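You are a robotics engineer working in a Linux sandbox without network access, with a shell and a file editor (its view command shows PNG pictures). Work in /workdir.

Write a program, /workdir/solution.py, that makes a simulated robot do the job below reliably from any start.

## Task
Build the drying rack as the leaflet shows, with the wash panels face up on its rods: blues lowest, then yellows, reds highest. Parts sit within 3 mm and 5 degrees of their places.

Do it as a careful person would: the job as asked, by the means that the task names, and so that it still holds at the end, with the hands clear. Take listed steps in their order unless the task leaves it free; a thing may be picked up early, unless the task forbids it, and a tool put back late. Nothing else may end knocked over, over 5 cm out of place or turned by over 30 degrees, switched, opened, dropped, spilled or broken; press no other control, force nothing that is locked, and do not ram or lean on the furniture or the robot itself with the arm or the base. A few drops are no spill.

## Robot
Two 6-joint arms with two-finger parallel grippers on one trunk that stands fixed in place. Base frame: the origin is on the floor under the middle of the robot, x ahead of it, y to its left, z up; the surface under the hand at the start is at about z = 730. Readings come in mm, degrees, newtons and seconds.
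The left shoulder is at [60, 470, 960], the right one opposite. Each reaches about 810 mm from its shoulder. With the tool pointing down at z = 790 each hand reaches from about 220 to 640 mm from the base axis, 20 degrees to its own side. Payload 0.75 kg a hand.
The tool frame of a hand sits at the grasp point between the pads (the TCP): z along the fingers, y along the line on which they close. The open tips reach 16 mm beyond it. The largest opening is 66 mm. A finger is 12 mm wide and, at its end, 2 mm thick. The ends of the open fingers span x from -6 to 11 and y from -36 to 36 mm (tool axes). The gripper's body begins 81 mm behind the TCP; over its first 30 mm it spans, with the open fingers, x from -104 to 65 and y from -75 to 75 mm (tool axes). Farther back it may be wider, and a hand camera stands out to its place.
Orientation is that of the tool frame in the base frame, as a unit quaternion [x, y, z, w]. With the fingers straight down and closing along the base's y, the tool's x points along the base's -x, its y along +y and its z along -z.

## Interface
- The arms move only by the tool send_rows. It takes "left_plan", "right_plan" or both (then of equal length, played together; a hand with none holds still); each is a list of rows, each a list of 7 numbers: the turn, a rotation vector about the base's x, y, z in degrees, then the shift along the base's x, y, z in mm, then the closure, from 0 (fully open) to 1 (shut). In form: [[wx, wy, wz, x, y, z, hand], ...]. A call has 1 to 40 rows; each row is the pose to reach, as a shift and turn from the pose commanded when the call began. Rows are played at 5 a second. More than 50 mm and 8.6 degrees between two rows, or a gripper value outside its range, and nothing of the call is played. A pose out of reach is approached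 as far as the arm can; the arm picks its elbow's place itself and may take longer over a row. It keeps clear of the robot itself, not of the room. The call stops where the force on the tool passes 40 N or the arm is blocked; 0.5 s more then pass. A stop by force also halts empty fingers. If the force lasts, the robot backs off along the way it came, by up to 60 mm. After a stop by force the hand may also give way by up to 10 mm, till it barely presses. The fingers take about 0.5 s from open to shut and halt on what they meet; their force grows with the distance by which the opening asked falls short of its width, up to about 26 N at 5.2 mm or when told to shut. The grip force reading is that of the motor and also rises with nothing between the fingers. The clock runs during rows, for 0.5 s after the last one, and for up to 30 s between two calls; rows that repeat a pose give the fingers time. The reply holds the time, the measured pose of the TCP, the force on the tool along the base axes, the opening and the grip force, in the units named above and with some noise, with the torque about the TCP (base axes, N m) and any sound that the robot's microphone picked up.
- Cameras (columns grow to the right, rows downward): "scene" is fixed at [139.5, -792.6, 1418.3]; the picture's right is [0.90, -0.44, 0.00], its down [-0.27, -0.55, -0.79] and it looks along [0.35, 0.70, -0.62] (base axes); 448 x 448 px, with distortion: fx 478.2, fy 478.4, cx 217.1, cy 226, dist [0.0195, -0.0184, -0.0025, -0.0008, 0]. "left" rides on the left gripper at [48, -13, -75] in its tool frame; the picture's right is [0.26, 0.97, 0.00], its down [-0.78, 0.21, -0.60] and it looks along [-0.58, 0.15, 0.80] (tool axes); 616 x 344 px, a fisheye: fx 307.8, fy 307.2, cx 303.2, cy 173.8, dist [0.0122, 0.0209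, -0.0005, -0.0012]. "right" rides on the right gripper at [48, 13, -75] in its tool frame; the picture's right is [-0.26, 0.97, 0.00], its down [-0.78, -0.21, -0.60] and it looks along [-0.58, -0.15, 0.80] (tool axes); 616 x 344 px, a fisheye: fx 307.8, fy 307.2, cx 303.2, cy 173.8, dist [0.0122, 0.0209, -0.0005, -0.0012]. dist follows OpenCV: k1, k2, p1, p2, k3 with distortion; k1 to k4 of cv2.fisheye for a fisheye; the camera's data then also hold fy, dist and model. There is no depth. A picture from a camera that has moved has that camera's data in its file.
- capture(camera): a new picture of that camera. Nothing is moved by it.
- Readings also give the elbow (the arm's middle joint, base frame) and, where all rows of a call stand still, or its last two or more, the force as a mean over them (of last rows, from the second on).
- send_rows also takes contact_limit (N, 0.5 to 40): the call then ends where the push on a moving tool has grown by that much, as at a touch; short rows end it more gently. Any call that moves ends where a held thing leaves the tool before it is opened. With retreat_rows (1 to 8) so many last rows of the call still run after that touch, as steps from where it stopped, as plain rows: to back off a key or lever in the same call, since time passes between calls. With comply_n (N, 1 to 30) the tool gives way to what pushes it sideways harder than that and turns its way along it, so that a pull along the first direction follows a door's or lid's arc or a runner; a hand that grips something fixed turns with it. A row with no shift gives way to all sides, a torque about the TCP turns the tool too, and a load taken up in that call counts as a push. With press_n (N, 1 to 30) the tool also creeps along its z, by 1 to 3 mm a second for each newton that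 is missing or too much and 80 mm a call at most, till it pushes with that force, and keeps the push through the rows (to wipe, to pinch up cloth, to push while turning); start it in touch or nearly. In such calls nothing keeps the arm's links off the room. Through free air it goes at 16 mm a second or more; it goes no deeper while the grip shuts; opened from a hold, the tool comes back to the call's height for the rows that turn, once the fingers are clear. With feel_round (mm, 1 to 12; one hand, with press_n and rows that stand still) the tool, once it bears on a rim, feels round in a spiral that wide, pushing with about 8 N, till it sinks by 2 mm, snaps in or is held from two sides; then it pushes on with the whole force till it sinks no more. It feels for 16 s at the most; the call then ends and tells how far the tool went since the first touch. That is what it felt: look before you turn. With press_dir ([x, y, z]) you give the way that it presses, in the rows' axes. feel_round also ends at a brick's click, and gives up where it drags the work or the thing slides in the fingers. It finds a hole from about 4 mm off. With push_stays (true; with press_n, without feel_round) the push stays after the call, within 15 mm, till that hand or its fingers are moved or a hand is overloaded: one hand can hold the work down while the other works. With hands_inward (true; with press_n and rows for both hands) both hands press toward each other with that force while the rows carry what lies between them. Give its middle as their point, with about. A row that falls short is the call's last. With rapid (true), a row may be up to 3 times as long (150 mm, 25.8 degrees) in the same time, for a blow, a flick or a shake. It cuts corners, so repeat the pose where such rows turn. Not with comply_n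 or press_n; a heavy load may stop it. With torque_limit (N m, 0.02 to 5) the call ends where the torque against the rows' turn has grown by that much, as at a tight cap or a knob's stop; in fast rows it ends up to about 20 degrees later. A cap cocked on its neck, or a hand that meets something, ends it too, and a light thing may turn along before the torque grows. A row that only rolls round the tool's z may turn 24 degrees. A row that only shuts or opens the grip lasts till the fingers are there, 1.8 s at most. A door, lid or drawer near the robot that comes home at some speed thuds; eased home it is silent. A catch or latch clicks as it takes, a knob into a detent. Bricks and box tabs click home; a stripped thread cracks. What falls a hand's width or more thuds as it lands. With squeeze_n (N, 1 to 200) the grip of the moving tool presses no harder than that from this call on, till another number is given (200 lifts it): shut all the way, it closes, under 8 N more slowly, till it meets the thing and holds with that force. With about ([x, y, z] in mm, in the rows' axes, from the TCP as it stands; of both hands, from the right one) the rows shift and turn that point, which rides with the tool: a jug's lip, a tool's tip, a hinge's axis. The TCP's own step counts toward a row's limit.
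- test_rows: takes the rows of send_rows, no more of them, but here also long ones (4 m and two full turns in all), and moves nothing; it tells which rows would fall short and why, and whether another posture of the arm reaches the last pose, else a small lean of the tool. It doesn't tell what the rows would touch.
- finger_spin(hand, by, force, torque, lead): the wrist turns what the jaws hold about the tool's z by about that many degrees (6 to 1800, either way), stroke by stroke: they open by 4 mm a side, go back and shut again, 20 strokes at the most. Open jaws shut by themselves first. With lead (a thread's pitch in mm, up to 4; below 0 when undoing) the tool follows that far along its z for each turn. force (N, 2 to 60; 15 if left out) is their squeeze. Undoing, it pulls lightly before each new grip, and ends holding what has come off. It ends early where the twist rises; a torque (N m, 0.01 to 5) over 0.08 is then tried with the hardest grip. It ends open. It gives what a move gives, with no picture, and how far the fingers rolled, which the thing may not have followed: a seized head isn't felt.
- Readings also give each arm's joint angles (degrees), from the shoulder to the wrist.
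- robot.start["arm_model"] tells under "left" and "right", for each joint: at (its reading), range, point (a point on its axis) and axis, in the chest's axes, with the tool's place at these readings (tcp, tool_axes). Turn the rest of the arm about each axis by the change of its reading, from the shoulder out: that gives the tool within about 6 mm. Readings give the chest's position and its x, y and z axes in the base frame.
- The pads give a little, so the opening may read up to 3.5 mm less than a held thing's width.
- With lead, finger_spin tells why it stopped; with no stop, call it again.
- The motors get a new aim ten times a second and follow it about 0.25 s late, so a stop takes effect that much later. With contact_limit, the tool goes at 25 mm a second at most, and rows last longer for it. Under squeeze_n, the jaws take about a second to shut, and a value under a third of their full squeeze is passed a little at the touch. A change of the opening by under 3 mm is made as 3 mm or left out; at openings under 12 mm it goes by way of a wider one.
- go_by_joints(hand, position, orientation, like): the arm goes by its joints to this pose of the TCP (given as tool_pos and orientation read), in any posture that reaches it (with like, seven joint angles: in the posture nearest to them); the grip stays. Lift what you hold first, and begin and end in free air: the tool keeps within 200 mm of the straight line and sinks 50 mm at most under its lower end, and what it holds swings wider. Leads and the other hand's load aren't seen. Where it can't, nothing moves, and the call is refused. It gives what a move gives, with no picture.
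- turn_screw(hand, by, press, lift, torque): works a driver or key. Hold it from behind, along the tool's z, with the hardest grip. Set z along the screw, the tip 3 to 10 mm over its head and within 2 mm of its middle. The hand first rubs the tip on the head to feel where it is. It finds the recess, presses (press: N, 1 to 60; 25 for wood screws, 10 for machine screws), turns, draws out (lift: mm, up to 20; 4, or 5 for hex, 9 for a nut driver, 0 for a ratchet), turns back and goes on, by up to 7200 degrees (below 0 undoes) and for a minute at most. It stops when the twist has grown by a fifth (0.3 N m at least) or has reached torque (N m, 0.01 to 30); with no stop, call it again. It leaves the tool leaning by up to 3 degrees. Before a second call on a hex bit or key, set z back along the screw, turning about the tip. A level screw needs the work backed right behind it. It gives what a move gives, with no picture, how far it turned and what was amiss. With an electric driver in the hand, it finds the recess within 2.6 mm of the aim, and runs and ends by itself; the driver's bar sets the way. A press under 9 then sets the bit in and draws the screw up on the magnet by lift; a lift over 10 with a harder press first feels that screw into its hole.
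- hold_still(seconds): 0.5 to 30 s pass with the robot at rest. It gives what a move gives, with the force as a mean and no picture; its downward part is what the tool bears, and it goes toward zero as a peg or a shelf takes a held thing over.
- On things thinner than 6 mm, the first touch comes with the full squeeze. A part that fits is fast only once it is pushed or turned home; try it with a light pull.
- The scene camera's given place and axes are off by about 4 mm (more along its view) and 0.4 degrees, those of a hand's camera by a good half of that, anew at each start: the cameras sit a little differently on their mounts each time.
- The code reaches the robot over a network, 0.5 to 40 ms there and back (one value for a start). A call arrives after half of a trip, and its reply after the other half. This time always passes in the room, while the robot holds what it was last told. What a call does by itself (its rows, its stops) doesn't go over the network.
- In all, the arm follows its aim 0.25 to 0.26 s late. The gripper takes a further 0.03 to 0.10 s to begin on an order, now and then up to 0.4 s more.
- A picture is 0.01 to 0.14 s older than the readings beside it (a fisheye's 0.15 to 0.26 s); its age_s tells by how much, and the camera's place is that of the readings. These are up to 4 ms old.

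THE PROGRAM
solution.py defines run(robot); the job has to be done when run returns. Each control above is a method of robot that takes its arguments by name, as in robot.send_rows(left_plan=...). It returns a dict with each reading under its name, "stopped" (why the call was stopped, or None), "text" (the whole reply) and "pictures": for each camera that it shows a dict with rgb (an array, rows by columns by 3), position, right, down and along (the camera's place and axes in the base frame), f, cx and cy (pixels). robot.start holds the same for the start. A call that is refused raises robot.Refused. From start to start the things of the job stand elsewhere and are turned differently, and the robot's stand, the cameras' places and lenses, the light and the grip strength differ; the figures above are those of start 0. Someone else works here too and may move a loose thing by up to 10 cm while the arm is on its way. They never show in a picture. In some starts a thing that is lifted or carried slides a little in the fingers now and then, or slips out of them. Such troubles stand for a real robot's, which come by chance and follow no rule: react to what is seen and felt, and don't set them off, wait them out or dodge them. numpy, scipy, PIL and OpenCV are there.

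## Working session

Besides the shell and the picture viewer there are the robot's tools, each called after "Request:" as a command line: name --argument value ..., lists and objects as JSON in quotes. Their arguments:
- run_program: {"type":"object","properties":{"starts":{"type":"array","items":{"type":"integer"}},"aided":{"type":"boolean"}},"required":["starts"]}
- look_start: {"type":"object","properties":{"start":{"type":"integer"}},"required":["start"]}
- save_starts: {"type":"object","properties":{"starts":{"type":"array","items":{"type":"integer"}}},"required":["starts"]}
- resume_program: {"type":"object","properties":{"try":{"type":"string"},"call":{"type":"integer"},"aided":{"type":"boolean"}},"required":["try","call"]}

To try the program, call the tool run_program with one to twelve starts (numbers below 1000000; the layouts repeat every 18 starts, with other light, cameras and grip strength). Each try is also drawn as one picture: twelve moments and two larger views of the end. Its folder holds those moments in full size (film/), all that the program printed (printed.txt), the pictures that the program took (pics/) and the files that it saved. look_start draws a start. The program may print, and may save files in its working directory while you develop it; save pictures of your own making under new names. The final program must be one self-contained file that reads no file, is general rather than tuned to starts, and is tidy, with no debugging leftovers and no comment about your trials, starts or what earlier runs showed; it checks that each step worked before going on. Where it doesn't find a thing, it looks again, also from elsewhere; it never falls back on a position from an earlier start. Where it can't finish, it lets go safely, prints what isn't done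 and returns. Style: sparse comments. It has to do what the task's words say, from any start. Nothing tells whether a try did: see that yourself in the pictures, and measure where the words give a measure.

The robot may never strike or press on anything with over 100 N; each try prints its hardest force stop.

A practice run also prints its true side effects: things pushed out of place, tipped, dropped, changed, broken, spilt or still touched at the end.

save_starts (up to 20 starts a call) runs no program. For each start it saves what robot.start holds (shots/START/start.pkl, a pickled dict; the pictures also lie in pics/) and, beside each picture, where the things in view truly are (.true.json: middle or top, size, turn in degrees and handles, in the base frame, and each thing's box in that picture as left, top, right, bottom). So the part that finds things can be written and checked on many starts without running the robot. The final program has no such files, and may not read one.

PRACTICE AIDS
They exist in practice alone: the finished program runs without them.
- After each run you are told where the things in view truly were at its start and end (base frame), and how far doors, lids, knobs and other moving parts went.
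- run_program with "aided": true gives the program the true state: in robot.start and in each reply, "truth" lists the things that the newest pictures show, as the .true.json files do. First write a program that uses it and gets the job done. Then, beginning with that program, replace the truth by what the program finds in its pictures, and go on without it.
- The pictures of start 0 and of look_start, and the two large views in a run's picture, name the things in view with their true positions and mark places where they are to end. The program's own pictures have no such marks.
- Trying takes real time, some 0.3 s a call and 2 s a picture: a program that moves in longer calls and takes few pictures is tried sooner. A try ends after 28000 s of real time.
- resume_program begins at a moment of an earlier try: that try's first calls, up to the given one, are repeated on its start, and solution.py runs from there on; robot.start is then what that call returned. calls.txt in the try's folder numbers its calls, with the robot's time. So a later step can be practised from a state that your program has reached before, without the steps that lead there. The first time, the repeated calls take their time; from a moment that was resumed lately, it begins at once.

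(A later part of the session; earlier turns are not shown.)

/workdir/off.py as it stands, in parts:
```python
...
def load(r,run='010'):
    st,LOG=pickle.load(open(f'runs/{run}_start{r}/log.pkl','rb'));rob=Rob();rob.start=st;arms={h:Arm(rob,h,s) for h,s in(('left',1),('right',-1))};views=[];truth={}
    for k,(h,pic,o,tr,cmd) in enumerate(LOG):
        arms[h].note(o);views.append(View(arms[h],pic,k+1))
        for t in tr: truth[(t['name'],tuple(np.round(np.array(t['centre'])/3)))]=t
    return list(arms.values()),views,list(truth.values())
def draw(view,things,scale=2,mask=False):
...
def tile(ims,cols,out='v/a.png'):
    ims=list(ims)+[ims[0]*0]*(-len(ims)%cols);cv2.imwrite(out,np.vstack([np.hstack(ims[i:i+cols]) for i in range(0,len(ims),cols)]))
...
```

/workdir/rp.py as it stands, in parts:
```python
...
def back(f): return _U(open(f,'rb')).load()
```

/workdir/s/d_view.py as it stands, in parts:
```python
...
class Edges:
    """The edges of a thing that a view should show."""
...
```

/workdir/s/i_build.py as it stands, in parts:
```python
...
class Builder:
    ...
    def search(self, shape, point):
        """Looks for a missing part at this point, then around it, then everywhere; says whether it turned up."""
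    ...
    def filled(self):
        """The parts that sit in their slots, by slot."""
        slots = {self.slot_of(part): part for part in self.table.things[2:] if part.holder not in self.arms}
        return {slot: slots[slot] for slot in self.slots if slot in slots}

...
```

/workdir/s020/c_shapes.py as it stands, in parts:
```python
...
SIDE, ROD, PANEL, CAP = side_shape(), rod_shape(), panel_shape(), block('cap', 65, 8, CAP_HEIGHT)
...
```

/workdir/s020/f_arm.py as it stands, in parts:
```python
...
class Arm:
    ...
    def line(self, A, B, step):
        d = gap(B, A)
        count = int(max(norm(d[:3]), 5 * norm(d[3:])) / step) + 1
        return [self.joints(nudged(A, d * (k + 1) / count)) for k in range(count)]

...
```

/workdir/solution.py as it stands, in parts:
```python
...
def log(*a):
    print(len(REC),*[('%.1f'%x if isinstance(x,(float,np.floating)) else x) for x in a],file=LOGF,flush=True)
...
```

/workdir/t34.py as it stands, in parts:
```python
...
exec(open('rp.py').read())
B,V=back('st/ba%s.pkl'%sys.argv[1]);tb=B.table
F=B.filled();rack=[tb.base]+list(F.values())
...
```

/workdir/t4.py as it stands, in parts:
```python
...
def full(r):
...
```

```bash
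cd /workdir && awk '$1>=225 && $1<=275' runs/020_start44/log.txt | grep -v "down" | cut -c1-150 | head -70
```

```text
226   look 52 right [-0.3  0.6  0.9 -0.1 -0.   0. ] [-1.1  2.1  0. ] m82/41 b91/55 p97/98 p77/181 p91/101 p92/171 p89/166 p85/180 c97/98
226   seen panel True [97.3 73.3] [108.  58.] [ 0.1 -0.1  0.   0.  -0.  -0.1]
228   settle [ 1.5 -0.2 -0.4 -0.2  0.  -0.4]
229   settle [-0.3 -1.1 -0.8  0.1 -0.   0.3]
231   gripped 51.1 [-0.1 -2.7 -0.3 -0.2  0.1 -0.4]
233   look 53 right [ 0.2 -0.8  0.  -0.4 -0.1 -0.1] [-1.3  0.  -0.3] m73/27 p70/40 p50/132 p83/108 p25/149 p77/109 c86/72
233   in hand [73.2 69. ] [95. 56.] [-0.9 -1.2  0.3  0.8 -0.   0.5]
233   to True 6.7 [550.9  35.9 794.4]
235   look 54 right [-0.1 -0.2 -0.1 -0.3  0.3 -0.1] [ 1.3 -2.   0.6] b64/88 p75/87 p84/79 p80/150 s95/41 s89/33 s88/23 s46/39 c78/99 c84/120 r86/28 r8
235   in hand [90.7 69. ] [95. 56.] [ 0.3 -0.1 -0.4  0.1  0.2  0.7]
235   to True 6.4 [551.9  34.  794.4]
237   settle [ 1.7 -7.3 -5.8 -0.9  0.5 -0.6]
238   settle [ 1.4  2.4  2.9  0.7 -0.3  0.3]
239   settle [-0.2 -0.6  2.1  0.4 -0.2 -0.1]
240   settle [-0.1  1.3  0.7 -0.  -0.   0. ]
241   settle [ 1.3 -0.4  0.3 -0.1  0.1 -0.1]
242   settle [ 1.4 -0.5 -0.2 -0.2  0.1 -0. ]
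243   settle [ 0.8  0.9  2.4  0.5 -0.4  0. ]
244   settle [-1.2 -1.3 -1.4 -0.4  0.3 -0.2]
245   settle [ 0.2 -0.8 -1.5 -0.2  0.2 -0.1]
245   put [-0.2  0.9  5.2  0.2 -0.2  0.1]
246   to True 6.4 [551.9  34.  794.4]
248   look 55 right [-0.1 -0.3 -0.1 -0.2  0.2 -0. ] [ 1.1 -0.4 -0.5] b55/103 p83/122 p81/76 p14/151 s94/70 s92/48 s94/35 s58/23 s57/45 c90/82 c87/120 
248   in hand [90.1 76.3] [99. 57.] [-5.9  0.1 -0.2 -0.4 -3.3  0.2]
248   to True 6.5 [553.4  33.6 794.4]
250   settle [-0.1 -3.5 -0.9  0.1 -0.3 -0.1]
251   settle [-1.  -1.5  0.1 -0.3  0.6 -0.2]
252   settle [ 1.5 -1.3 -0.6  0.   0.   0.3]
253   settle [ 0.5  0.  -0.4  0.1 -0.1  0.1]
253   put [-0.5 -0.6  3.8 -0.1  0.1 -0.1]
259   look 56 left [ 0.1 -0.1 -0.4  0.1 -0.1  0. ] [-0.1  0.1  0.2] m97/54 b79/92 p74/80 p13/198 s92/87 s91/128 s73/99 s92/96 c84/29 r70/77 r89/100
259   seen panel False [16.5 34.8] [137.  64.] [ 4.7 -4.1 -0.  -0.   0.1 -0.3]
259   seen side True [95.8 92.7] [46. 39.] [ 0.  -0.  -0.2  0.1 -0.1  0.1]
259   seen side True [89.7 75.6] [56. 43.] [ 0.4 -0.7 -0.  -0.1  0.1  0.1]
259   seen rod True [80.8 86.2] [57. 16.] [ 0.  -1.1 -0.   0.  -0.   0. ]
259   seen rod True [98.6 97.8] [68. 32.] [ 0.  -0.6  0.   0.  -0.  -0. ]
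262   look 57 right [ 0.3 -0.5  0.1 -0.1 -0.  -0.1] [ 0.   0.9 -0. ] m92/50 b83/108 p88/67 p18/201 s85/150 s84/146 s94/119 s87/118 c86/34 r61/72 r96/9
262   seen panel False [23.4 16.3] [272. 127.] [ 1.8 -0.5 -0.1  0.  -0.1  0.1]
265   look 58 left [ 0.3 -0.6 -0.3 -0.  -0.  -0.1] [-0.1 -0.5  0.1] b85/67 p84/60 p16/201 s82/49 s79/45 s81/41 s86/57 s87/103 c91/41 r95/57 r110/91 r7
265   seen panel False [19.5 16.6] [409. 191.] [-0.  -0.3 -0.5  0.   0.3  0.2]
265   placed [-0.4 -0.6 -0.   0.  -0.   0. ]
265 search panel [552.5  33.5 795.9]
267   look 59 left [-0.4 -0.3  0.   0.   0.  -0.1] [-0.3 -0.1 -0.3] m84/24 b81/91 p97/44 s91/118 s93/168 s89/121 s69/35 s82/104 c97/74 r97/84 r93/72
269   look 60 left [ 0.2 -0.2 -0.3  0.1 -0.   0. ] [ 0.5 -0.3  0.2] m79/61 b94/99 s83/156 s89/155 c97/41 c90/25 r67/130 r84/142
272   look 61 right [ 0.3 -0.4  0.1 -0.1 -0.  -0.1] [-0.2  0.9 -0. ] m91/58 b73/118 p95/69 s83/150 s85/147 s90/116 s81/136 c92/36 r65/103 r100/120
272   found panel [46.3 38. ] 16.4 [685.2 -28.4 748.2] [-0.5  1.5 87.5] False
272   found panel [37.4 28.4] 14.8 [676.5 -28.8 751.5] [-0. -0. 89.] False
272   found panel [32.8 25.7] 14.9 [681.8 -56.5 760.5] [ -0.   -0.  -89.6] False
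272   found panel [19.2 22.1] 22.7 [571.5 138.3 796.5] [-0.   0.  -0.7] False
272   found panel [25.5 18.7] 14.6 [684.7 125.3 753.5] [  0.   -0.  -86.4] False
272   found panel [23.  19.8] 16.4 [675.5 132.9 743.5] [ -0.  -0. -87.] False
272   found panel [22.1 15.4] 22.6 [495.   -6.5 796.5] [  0.    0.  -87.1] False
272   found panel [23.7  9.4] 27.3 [501.9  -1.1 772.5] [ 0.  -0.  91.2] False
272   found panel [25.4 13.3] 15.2 [652.9  95.  731.5] [-0.  0. 94.] False
272   found panel [19.6 11.4] 26.4 [488.5  34.7 811.5] [ 0.   0.  93.2] False
272   found panel [17. 20.] 16.4 [668.9 124.  753.5] [ -0.   -0.  -85.1] False
272   found panel [20.8 15.2] 16.9 [671.9  95.3 753.5] [ -0.   -0.  -88.3] False
272   found panel [14.9 14.4] 27.7 [492.5  -8.4 811.5] [  0.    0.  -87.1] False
272   found panel [20.2  9. ] 27.4 [501.6  10.3 772.5] [-0.   0.  91.1] False
272   found panel [13.8 16.4] 25.3 [500.8  48.4 772.5] [  0.    0.  -89.6] False
272   found panel [18.4 11.1] 25.3 [492.7  44.3 796.5] [  0.    0.  -89.7] False
272   found panel [18.1 11.4] 23.8 [499.4  -2.5 778.5] [ -0.    0.  -86.9] False
272   found panel [20.5 14.2] 15.0 [665.4 119.4 760.5] [  0.    0.  -87.2] False
272   found panel [15.6 11.7] 26.9 [490.6  25.1 811.5] [ -0.    0.  -84.3] False
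272   found panel [22.8  9.8] 16.2 [675.8 117.1 743.5] [  0.   -0.  -87.3] False
272   found panel [17.5 14. ] 15.1 [667.3  91.8 760.5] [  0.   -0.  -89.1] False
272   found panel [16.4 15. ] 13.6 [683.8 127.3 731.5] [ -0.    0.  -87.5] False
272   found panel [16.1 12. ] 15.7 [671.2 123.9 751.5] [ -0.   -0.  -86.1] False
272   found panel [15.4  8.1] 23.1 [498.3  20.4 778.5] [ 0.  -0.  88.6] False
272   found panel [13.6 10.8] 15.4 [671.2  98.7 751.5] [  0.   -0.  -87.1] False
```

```bash
cd /workdir && export OMP_NUM_THREADS=1 && sed -i "s#st/ba%s.pkl#st/ba020_start%s.pkl#" t34.py && python t34.py 42 | sed 's/[lr][+-]:/:/g'; python t34.py 49 | sed 's/[lr][+-]:/:/g' | tail -3 | cut -c1-500; awk '$1>=612' runs/020_start42/log.txt | grep -v "down\| to " | cut -c1-110 | awk '/settle/{s=$0;next} /put/{print s} {print}'
```

```text
the far rod, 48 mm up 42:-1.3 43:-0.8 47:-0.9 48:0.2 52:-0.6 57:-0.6 58:-0.5 63:-0.4 64:-1.3 68:-1.4 76:-0.9 80:-1.0 81:-0.0 86:-0.7 90:-0.8 95:-0.7 96:-0.9 101:-0.2 102:-1.0 103:-0.2 106:-0.2 114:-0.6 118:-0.9 119:-1.2 124:-0.6 130:-0.9 135:-0.7 136:-0.7 140:-1.1 141:-0.6 144:-0.1 145:-0.5 151:-0.9
the near rod, 48 mm up 47:-1.1 48:-1.4 52:-1.0 53:-2.1 53:-0.4 56:-1.0 57:-0.8 58:-1.3 59:-1.0 62:-0.3 63:-1.4 64:-1.2 68:-1.8 76:-0.7 80:-1.4 81:-1.4 86:-1.3 90:-1.1 94:-0.9 95:-1.2 96:-1.7 100:-0.2 101:-0.8 102:-1.7 106:-1.8 114:-1.2 118:-0.8 119:-1.5 124:-1.4 130:-1.7 134:-1.2 135:-0.5 136:-1.8 140:-1.5 141:-1.4 144:-1.9 145:-1.0 151:-1.8
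the far rod, 84 mm up 80:-2.1 81:-1.5 85:-2.6 86:-1.2 90:-1.5 95:-2.2 96:-2.1 101:-2.1 102:-2.0 106:-1.5 114:-2.6 118:-1.9 119:-3.0 124:-2.5 130:-2.2 134:-3.5 135:-2.0 136:-3.1 140:-2.4 141:-2.1 144:-2.3 145:-2.5 151:-2.9
the near rod, 84 mm up 85:-0.5 86:0.5 90:0.6 91:-0.8 91:0.7 94:-0.1 95:0.1 96:-0.2 100:-0.4 101:-0.1 102:-0.3 103:-0.2 106:-0.4 114:-0.4 118:-0.2 119:-0.7 123:-0.3 124:-0.2 130:-0.1 134:-0.7 135:-0.3 136:-1.2 140:0.1 144:-0.9 151:-1.1
the far rod, 120 mm up 118:1.5 119:1.1 123:0.9 124:0.9 130:0.9 135:1.7 136:0.6 140:1.1 144:0.4 151:-0.3
the near rod, 120 mm up 123:-1.5 124:-0.6 130:-0.6 131:-0.4 134:-0.2 135:-0.6 136:-0.6 140:-0.7 144:-0.9 151:-1.3
the near rod, 84 mm up 174:0.2 175:0.7 180:-0.2 184:0.1 185:0.2 186:-0.1 189:0.3 190:0.0 191:0.4 195:0.3 196:0.9 197:0.2 198:-0.1 203:0.1 214:1.2 219:0.3 223:-0.4 224:0.3 229:0.9 230:0.0 238:0.6 239:0.0 240:-0.1 241:0.4 242:0.7 243:0.4 247:0.1 248:1.0 253:0.6 254:-0.4 258:1.6 259:0.5 260:-0.1 261:0.2 266:0.4 272:1.1
the far rod, 120 mm up 218:-0.9 218:-0.3 219:-0.2 223:-0.8 224:-0.6 228:-0.8 228:-0.3 230:-0.6 231:-0.9 232:-0.7 238:-1.0 239:-0.9 241:-0.7 242:-0.5 243:-1.2 247:-0.6 248:-0.7 252:-0.9 252:-0.3 253:-0.2 254:-0.4 259:-0.7 260:-0.2 265:-1.1 272:0.3
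the near rod, 120 mm up 247:1.0 248:1.4 253:1.7 254:1.1 258:1.2 259:1.1 260:1.5 265:1.7 265:3.7 266:1.7 272:2.1
612   look 138 right [-0.4 -0.  -0.3 -0.   0.2  0. ] [-0.6  0.   0.2] m93/28 b73/28 p29/144 c56/87
612   in hand [85.7 80.6] [82. 60.] [-1.1  0.1  0.1  0.5 -0.1  0.6]
614   look 139 right [-0.1 -0.   0.2 -0.   0.1 -0. ] [2.2 0.1 0.2] m96/49 p45/51 p72/82 p71/142 s66/23 s64/63 
614   in hand [82.1 72.6] [82. 60.] [ 0.  -0.1  0.4  0.2  0.1  0. ]
617   settle [-0.1  0.3  0.3 -0.2  0.1 -0.1]
617   put [ 0.1 -0.2  3.2  0.2 -0.1  0.1]
622   look 140 right [-0.3 -0.  -0.3  0.   0.1 -0.1] [-0.1  0.6 -0.3] m96/51 b75/81 p79/153 p11/39 p73/197 p82
622   seen panel True [87.1 85.5] [137.  60.] [-0.3  0.4  0.4  0.2 -0.1  0.2]
622   seen side True [63.9 80. ] [59. 43.] [ 0.1 -0.1 -0.1  0.   0.   0.4]
622   seen rod True [124.5  97.8] [32. 32.] [-0.   0.4 -0.  -0.   0.  -0. ]
622   seen rod True [125.6 132.4] [37. 28.] [ 0. -0. -0. -0. -0.  0.]
622   seen panel True [94.6 92.6] [128.  25.] [ 0.2  0.5  0.1  0.1 -0.   0.1]
622   placed [-0.2  0.2  0.4  0.2 -0.1  0.2]
622 plan the left cap, 126 mm up 11.1 True left from [444.4  87.2 750.9] grasp [-39.    0.   20.9   0.  -12.  
625   look 141 left [ 0.3 -0.3 -0.6 -0.2  0.1  0. ] [ 0.4 -1.1  0. ] m97/74 b63/157 p58/53 p71/76 p64/50 p63/5
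625   seen cap True [91.5 90. ] [92.  8.] [-0.4  0.3 -0.1  0.  -0.1 -0.2]
629   gripped 15.0 [ 0.2 -2.1  0.  -0.   0.1 -0.2]
631   look 142 left [-0.3 -0.1  0.4 -0.1  0.1  0.1] [-0.2  0.4  0.1] b63/87 s67/27 c39/52 c89/81
631   in hand [88.9 84. ] [43. 23.] [-1.1  0.4  0.2 -0.  -0.1 -0.5]
633   look 143 left [-0.   0.2  0.2 -0.1 -0.  -0. ] [ 0.3 -0.3 -0.1] m95/44 b81/83 p76/80 p47/70 p62/58 p60/65
633   in hand [85.5 92.3] [60. 24.] [-0.8  0.5  1.3 -0.  -0.7 -0. ]
637   settle [ 0.4 -0.4  1.  -0.4 -0.2 -0.2]
638   put [ 1.3  1.7 -0.6 -0.  -0.1  0.3]
643   look 144 left [-0.  -0.2  0.  -0.1  0.   0.1] [-0.5  0.4 -0.1] m95/38 b62/126 p73/152 p82/50 p82/57 p52/
643   seen cap True [76.5 76.9] [96. 24.] [-0.   0.2 -0.2  0.  -0.  -0. ]
643   seen rod True [119.4 103.1] [10. 24.] [-0.  -0.3 -0.  -0.  -0.   0. ]
643   seen panel True [80.  70.3] [118.  35.] [ 0.2 -0.3 -0.  -0.1  0.1 -0.1]
643   seen panel True [84.2 73.1] [36. 24.] [ 0.  -0.   0.1 -0.  -0.1  0.3]
643   placed [ 0.2  0.2 -0.2  0.  -0.   1. ]
643 plan the right cap, 126 mm up 11.5 True right from [444.3 -76.9 751. ] grasp [-39.    0.   20.9   0.  -12.
646   look 145 right [ 0.2  0.2 -0.1  0.1  0.1  0.1] [0.4 1.6 0. ] m97/69 b69/157 p56/125 p59/51 p59/81 p60/87
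646   seen cap True [95.7 90. ] [92.  8.] [-0.2 -0.2  0.  -0.  -0.1 -0.1]
650   gripped 15.0 [ 1.7 -0.9 -0.4 -0.3 -0.3 -0.1]
652   look 146 right [-0.4  0.   0.1 -0.   0.1  0. ] [ 1.  -0.3 -0.1] b66/97 s94/30 s61/22 c16/48
652   in hand [76.5 83.3] [32. 16.] [-1.9 -0.2 -2.6  0.  -2.3 -0.2]
654   look 147 right [-0.  -0.1  0.2 -0.   0.1  0. ] [-0.7 -0.5  0.3] m95/34 b95/82 p59/79 p67/70 p80/78 p58/8
654   in hand [90.  94.4] [18. 16.] [-1.3  0.3  4.3  0.5  1.1  0.4]
659   settle [-0.3 -0.1 -0.6 -0.1 -0.1  0.1]
660   put [-0.3 -0.2  9.7 -0.2 -0.1 -0.1]
663   look 148 right [-0.   0.1  0.3 -0.1  0.1  0. ] [-0.2 -0.3 -0.1] m95/37 b85/86 p57/79 p64/70 p78/79 p66/8
663   in hand [87.5 94.4] [22. 16.] [-0.2 -0.1 -1.2 -0.2 -0.9 -0.2]
665   settle [-0.2  0.4 -1.3 -0.2  0.3  0.1]
666   put [-0.1  0.  10.6  0.  -0.1  0. ]
669   look 149 right [ 0.   0.1  0.3 -0.1  0.1  0. ] [-0.1 -0.  -0.1] m95/38 b77/90 p60/79 p68/69 p74/78 p60/8
669   in hand [79.2 94.4] [22. 16.] [-0.2 -0.1 -0.9 -0.1 -0.8 -0.1]
672   settle [ 0.1 -0.6  1.3  0.1 -0.  -0. ]
673   put [-0.6  1.6 10.8  0.  -0.3 -0.1]
676   look 150 right [ 0.   0.2  0.3 -0.1  0.   0.1] [-0.1 -0.3  0.1] m95/41 b82/88 p37/82 p71/69 p76/78 p49/8
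676   in hand [95.7 94.4] [21. 16.] [ 0.3  0.2  0.5  0.  -0.3  0.1]
681   settle [ 0.1  0.3  0.5 -0.2 -0.   0. ]
682   put [ 1.6 -0.4 -0.7 -0.  -0.4 -0.2]
687   look 151 right [-0.5  0.1  0.3 -0.1  0.  -0.1] [-0.5 -0.3 -0.4] m96/34 b64/123 p62/55 p68/56 p83/49 p37/
687   seen cap True [88.8 80.8] [96. 24.] [ 0.2 -0.1 -0.1  0.1 -0.1 -0. ]
687   seen panel True [67.6 92. ] [35. 23.] [-0.1 -1.  -0.  -0.1  0.   0.1]
687   seen panel True [75.4 74.3] [116.  33.] [ 0.8 -1.5  0.1  0.1 -0.2 -0.1]
687   seen cap None [50. 50.] [0. 0.] [0. 0. 0. 0. 0. 0.]
687   placed [ 0.1  1.  -0.1  0.1 -0.1  0.2]
689 cpu 136.8
```

```bash
cd /workdir && export OMP_NUM_THREADS=1 && cat > t38.py <<'E'
import sys
exec(open('rp.py').read())
B,V=back('st/ba020_start42.pkl');tb=B.table
F=B.filled();rack=[tb.base]+list(F.values())
ims=[]
for v in V:
    if v.number in (141,145,151,144):
        ims.append(draw(v,[p for p in rack if p.shape is ROD]+[],1.6) if 0 else None)
        im=cv2.resize((255*(v.image[:,:,::-1]/65280.)**.8).astype(np.uint8),None,fx=3,fy=3,interpolation=cv2.INTER_CUBIC);pts=[]
        for p in rack:
            if p.shape is ROD:
                e=Edges(v,p,rack)
                for u in (e.uv[~e.lengthwise]+.5)*3-.5: cv2.circle(im,(int(u[0]),int(u[1])),1,(0,255,0),-1);pts.append(u)
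        c=np.median(pts,0);ims[-1]=cv2.getRectSubPix(im,(620,480),tuple(map(float,c)))[::-1,::-1]
tile(ims,2)
E
python t38.py
```

```text
(no output)
```

View /workdir/v/a.png

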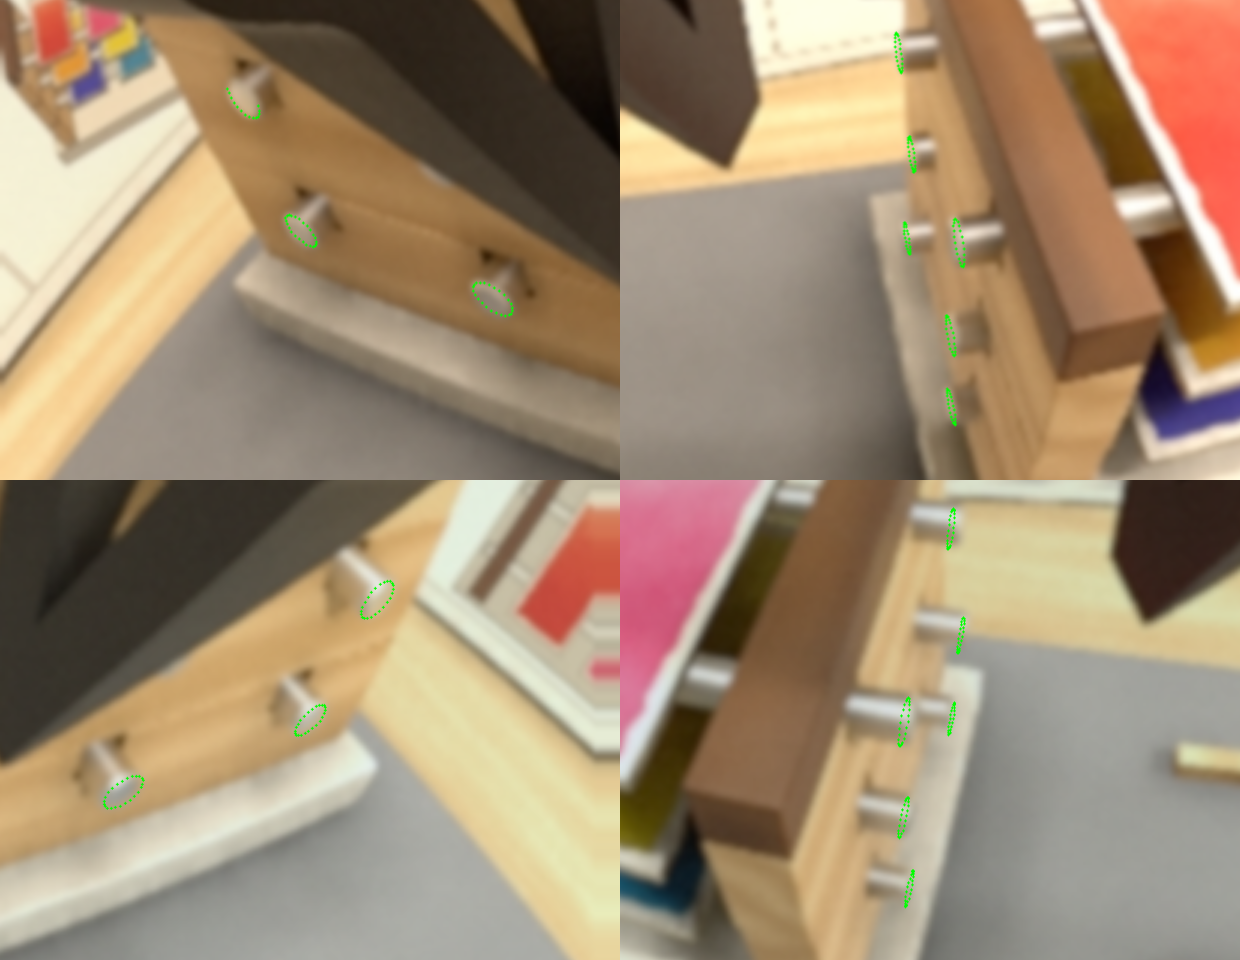

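```bash
cd /workdir && sed -n '620,626p;686,692p' runs/020_start42/calls.txt | cut -c1-140; cat > x5.py <<'E'
# x5.py RUN from to: solution.py that repeats recorded calls and logs truth
import sys,pickle,json
st,rec=pickle.load(open('runs/%s/rec.pkl'%sys.argv[1],'rb'));a,b=int(sys.argv[2]),int(sys.argv[3])
calls=[(i+1,n,k) for i,(n,k,o) in enumerate(rec) if a<=i<b and n!='capture']
open('solution.py','w').write('CALLS='+json.dumps(calls,default=float)+'''
import pickle
def run(robot):
    out=[]
    def note(i):
        o=robot.capture(camera='scene');out.append((i,o.get('truth')))
    note(0)
    for i,n,k in CALLS:
        getattr(robot,n)(**k);note(i)
    for j in range(3):
        robot.hold_still(seconds=30);note(-1)
    pickle.dump(out,open('truth.pkl','wb'))
''')
E
python x5.py 020_start42 622 689; ls -la solution.py
```

```text
620 1423.0 s send_rows
621 1426.7 s send_rows
622 1426.8 s capture
623 1432.1 s send_rows
624 1437.4 s send_rows
625 1437.4 s capture
626 1440.1 s send_rows
686 1580.0 s send_rows
687 1580.0 s capture
688 1581.8 s send_rows
689 1585.6 s send_rows
-rw-r--r-- 1 agent agent 82171 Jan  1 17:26 solution.py
```

Request:
resume_program --try "020_start42" --call 622 --aided true

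```text
start 42: the program ran to its end; ended at 1671 s after 119 calls; force stops 0; side effects: none; picture: runs/021_start42/film.png
truly, at the start (base frame, mm): notched side middle [575.0, 170.0, 765.0], turned -90.0 degrees; rack rod middle [350.0, 290.0, 754.0], turned -90.0 degrees; ultramarine wash panel middle [414.0, -280.0, 753.0], turned -90.0 degrees; notched side middle [575.0, 218.0, 765.0], turned -90.0 degrees; rack rod middle [390.0, 290.0, 754.0], turned -90.0 degrees; phthalo blue wash panel middle [566.0, -195.0, 753.0], turned -90.0 degrees; notched side middle [575.0, 266.0, 765.0], turned -90.0 degrees; rack rod middle [430.0, 290.0, 754.0], turned -90.0 degrees; gamboge wash panel middle [414.0, -365.0, 753.0], turned -90.0 degrees; notched side middle [575.0, 314.0, 765.0], turned -90.0 degrees; rack rod middle [470.0, 290.0, 754.0], turned -90.0 degrees; lemon yellow wash panel middle [566.0, -280.0, 753.0], turned -90.0 degrees; notched side middle [575.0, 362.0, 765.0], turned -90.0 degrees; rack rod middle [350.0, 5.0, 754.0], turned -90.0 degrees; scarlet wash panel middle [566.0, -365.0, 753.0], turned -90.0 degrees; notched side middle [575.0, 410.0, 765.0], turned -90.0 degrees
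truly, at the end (base frame, mm): notched side middle [553.0, -85.0, 855.0], turned -91.0 degrees; rack rod middle [581.0, 0.0, 862.0], turned 89.0 degrees; ultramarine wash panel middle [554.0, 40.0, 797.0], turned -91.0 degrees; notched side middle [555.0, 94.0, 855.0], turned -89.0 degrees; rack rod middle [525.0, 1.0, 862.0], turned -91.0 degrees; phthalo blue wash panel middle [554.0, -32.0, 797.0], turned -91.0 degrees; notched side middle [553.0, -85.0, 819.0], turned 89.0 degrees; rack rod middle [526.0, 2.0, 826.0], turned -91.0 degrees; gamboge wash panel middle [554.0, 37.0, 833.0], turned -91.0 degrees; notched side middle [555.0, 94.0, 783.0], turned -90.0 degrees; rack rod middle [582.0, -1.0, 826.0], turned -91.0 degrees; lemon yellow wash panel middle [552.0, -33.0, 833.0], turned -91.0 degrees; notched side middle [553.0, -85.0, 783.0], turned 89.0 degrees; rack rod middle [526.0, 3.0, 790.0], turned -91.0 degrees; scarlet wash panel middle [553.0, 37.0, 869.0], turned -91.0 degrees; notched side middle [555.0, 94.0, 819.0], turned -90.0 degrees
```

```bash
cd /workdir && cat > t39.py <<'E'
import pickle,sys
out=pickle.load(open('runs/%s/truth.pkl'%sys.argv[1],'rb'))
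print(out[0][1][0]);last=None
for i,T in out:
    T=sorted(T,key=lambda t:(t['centre'][2],round(t['centre'][0]/20) if 'rod' in t['name'] else -t['centre'][1]))
    s=' '.join('%s%.0f'%(t['name'].split()[-1][0],t['centre'][1]) for t in T)
    if s!=last or i<0: print(i,s)
    last=s
E
python t39.py 021_start42
```

```text
{'name': 'notched side', 'centre': [553.0, -85.0, 855.0], 'size': [16.0, 130.0, 47.0], 'yaw': -90.0, 'tilt': 0, 'foot_top_z': [832.0, 879.0]}
0 s94 s-85 r4 p41 p-31 s94 s-85 r4 r2 p39 p-31 s94 s-85 r4 r5 p40
638 s94 s-85 r4 p41 p-31 s94 s-85 r4 r2 p40 p-31 s94 s-85 r5 r5 p41
660 s94 s-85 r4 p41 p-31 s94 s-85 r3 r1 p39 p-31 s94 s-85 r4 r4 p40
666 s94 s-85 r4 p41 p-31 s94 s-85 r3 r1 p39 p-31 s94 s-85 r3 r4 p39
667 s94 s-85 r4 p41 p-31 s94 s-85 r3 r1 p39 p-32 s94 s-85 r3 r3 p39
671 s94 s-85 r4 p41 p-31 s94 s-85 r3 r1 p39 p-32 s94 s-86 r3 r3 p39
672 s94 s-85 r4 p41 p-31 s94 s-85 r3 r1 p39 p-32 s94 s-85 r3 r3 p39
673 s94 s-85 r3 p40 p-31 s94 s-85 r2 r0 p38 p-32 s94 s-86 r2 r1 p38
674 s94 s-85 r3 p40 p-31 s94 s-86 r2 r0 p38 p-33 s94 s-86 r2 r1 p38
678 s94 s-85 r3 p40 p-31 s94 s-85 r2 r0 p38 p-33 s94 s-86 r2 r1 p38
679 s94 s-85 r3 p40 p-31 s94 s-86 r2 r0 p38 p-33 s94 s-86 r2 r1 p38
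681 s94 s-85 r3 p40 p-31 s94 s-86 r2 r0 p38 p-33 s94 s-86 r1 r1 p37
682 s94 s-85 r3 p40 p-32 s94 s-85 r2 r0 p38 p-33 s94 s-85 r1 r1 p37
683 s94 s-85 r3 p40 p-32 s94 s-85 r2 r-1 p37 p-33 s94 s-85 r1 r0 p37
-1 s94 s-85 r3 p40 p-32 s94 s-85 r2 r-1 p37 p-33 s94 s-85 r1 r0 p37
-1 s94 s-85 r3 p40 p-32 s94 s-85 r2 r-1 p37 p-33 s94 s-85 r1 r0 p37
-1 s94 s-85 r3 p40 p-32 s94 s-85 r2 r-1 p37 p-33 s94 s-85 r1 r0 p37
```

```bash
cd /workdir; cat > t40.py <<'E'
import re,sys,glob,numpy as np,collections,cv2
np.set_printoptions(precision=1,suppress=True,linewidth=200)
vec=lambda l,i=0:np.array([float(x) for x in re.findall(r'\[(.*?)\]',l)[i].split()])
im=np.full((640,1280,3),255,np.uint8);N=collections.Counter()
for run,trim in (('019',0),('020',-.6)):
  for d in sorted(glob.glob('runs/%s_start*'%run)):
    for l in open(d+'/log.txt'):
        if ' plan ' in l:
            m=re.search(r'(side|rod|panel|cap)',l);kind=(m.group(1) if m else 'X');arm=0 if ' left from' in l else 1;n=0
        if ' settle ' in l: st=-vec(l)
        if ' put ' in l and kind in('side','cap'):
            p=vec(l);dith=[(0,0),(0,0),(-1,0),(1,0),(0,1),(0,-1)][n];n+=1
            col=(0,160,0) if p[2]<3 else (0,0,255) if p[2]>7.5 else (0,160,255)
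            if n==1: N[run,kind,arm,'ok' if p[2]<3 else 'no']+=1
            for row,xy in enumerate((st[:2]+dith+[trim,0],p[:2]+[trim,0])):
                cx=160+320*(arm+2*(kind=='cap'));cy=160+320*row
                cv2.line(im,(cx-150,cy),(cx+150,cy),(200,)*3);cv2.line(im,(cx,cy-150),(cx,cy+150),(200,)*3);cv2.circle(im,(cx,cy),45,(200,)*3)
                cv2.putText(im,'%s %s %s'%(kind,'LR'[arm],('settled','pressed')[row]),(cx-150,cy-140),0,.5,(0,0,0))
                cv2.circle(im,(int(cx+45*xy[0]),int(cy-45*xy[1])),4,col,-1)
cv2.imwrite('v/a.png',im);print(sorted(N.items()))
E
python t40.py
```

```text
[(('019', 'cap', 0, 'ok'), 6), (('019', 'cap', 1, 'no'), 1), (('019', 'cap', 1, 'ok'), 5), (('019', 'side', 0, 'no'), 6), (('019', 'side', 0, 'ok'), 16), (('019', 'side', 1, 'no'), 2), (('019', 'side', 1, 'ok'), 12), (('020', 'cap', 0, 'no'), 6), (('020', 'cap', 0, 'ok'), 6), (('020', 'cap', 1, 'no'), 5), (('020', 'cap', 1, 'ok'), 4), (('020', 'side', 0, 'no'), 13), (('020', 'side', 0, 'ok'), 23), (('020', 'side', 1, 'no'), 10), (('020', 'side', 1, 'ok'), 21)]
```

View /workdir/v/a.png

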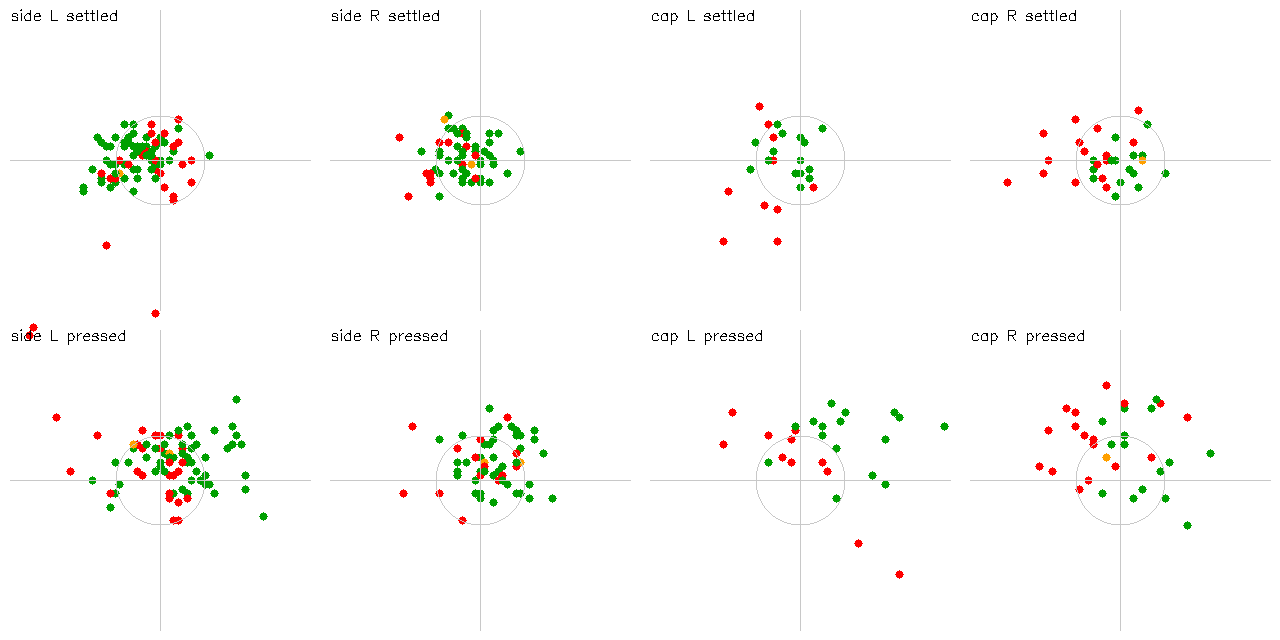

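```bash
cd /workdir && ls && wc -l s/*.py
```

```text
e1.py
e2.py
e3.py
e4.py
ed.py
lg.sh
mk.py
mont.py
o1.txt
o2.txt
off.py
old
oor.py
out.txt
pic.py
pics
rc.py
rp.py
runs
s
s018
s019
s020
shots
sm.py
solution.py
src
st
start0
t1.py
t10.py
t11.py
t12.py
t13.py
t14.py
t15.py
t16.py
t17.py
t18.py
t19.py
t2.py
t20.py
t21.py
t22.py
t23.py
t24.py
t25.py
t26.py
t27.py
t28.py
t29.py
t3.py
t30.py
t31.py
t32.py
t33.py
t34.py
t35.py
t36.py
t37.py
t38.py
t39.py
t4.py
t40.py
t5.py
t6.py
t7.py
t8.py
t9.py
t_carve.py
t_g.py
t_h.py
t_h2.py
t_m.py
v
x2.py
x3.py
x4.py
x5.py
   84 s/a_geo.py
   48 s/b_kin.py
  141 s/c_shapes.py
  230 s/d_view.py
  106 s/e_find.py
  146 s/f_arm.py
  141 s/g_plan.py
  219 s/h_table.py
  505 s/i_build.py
 1620 total
```

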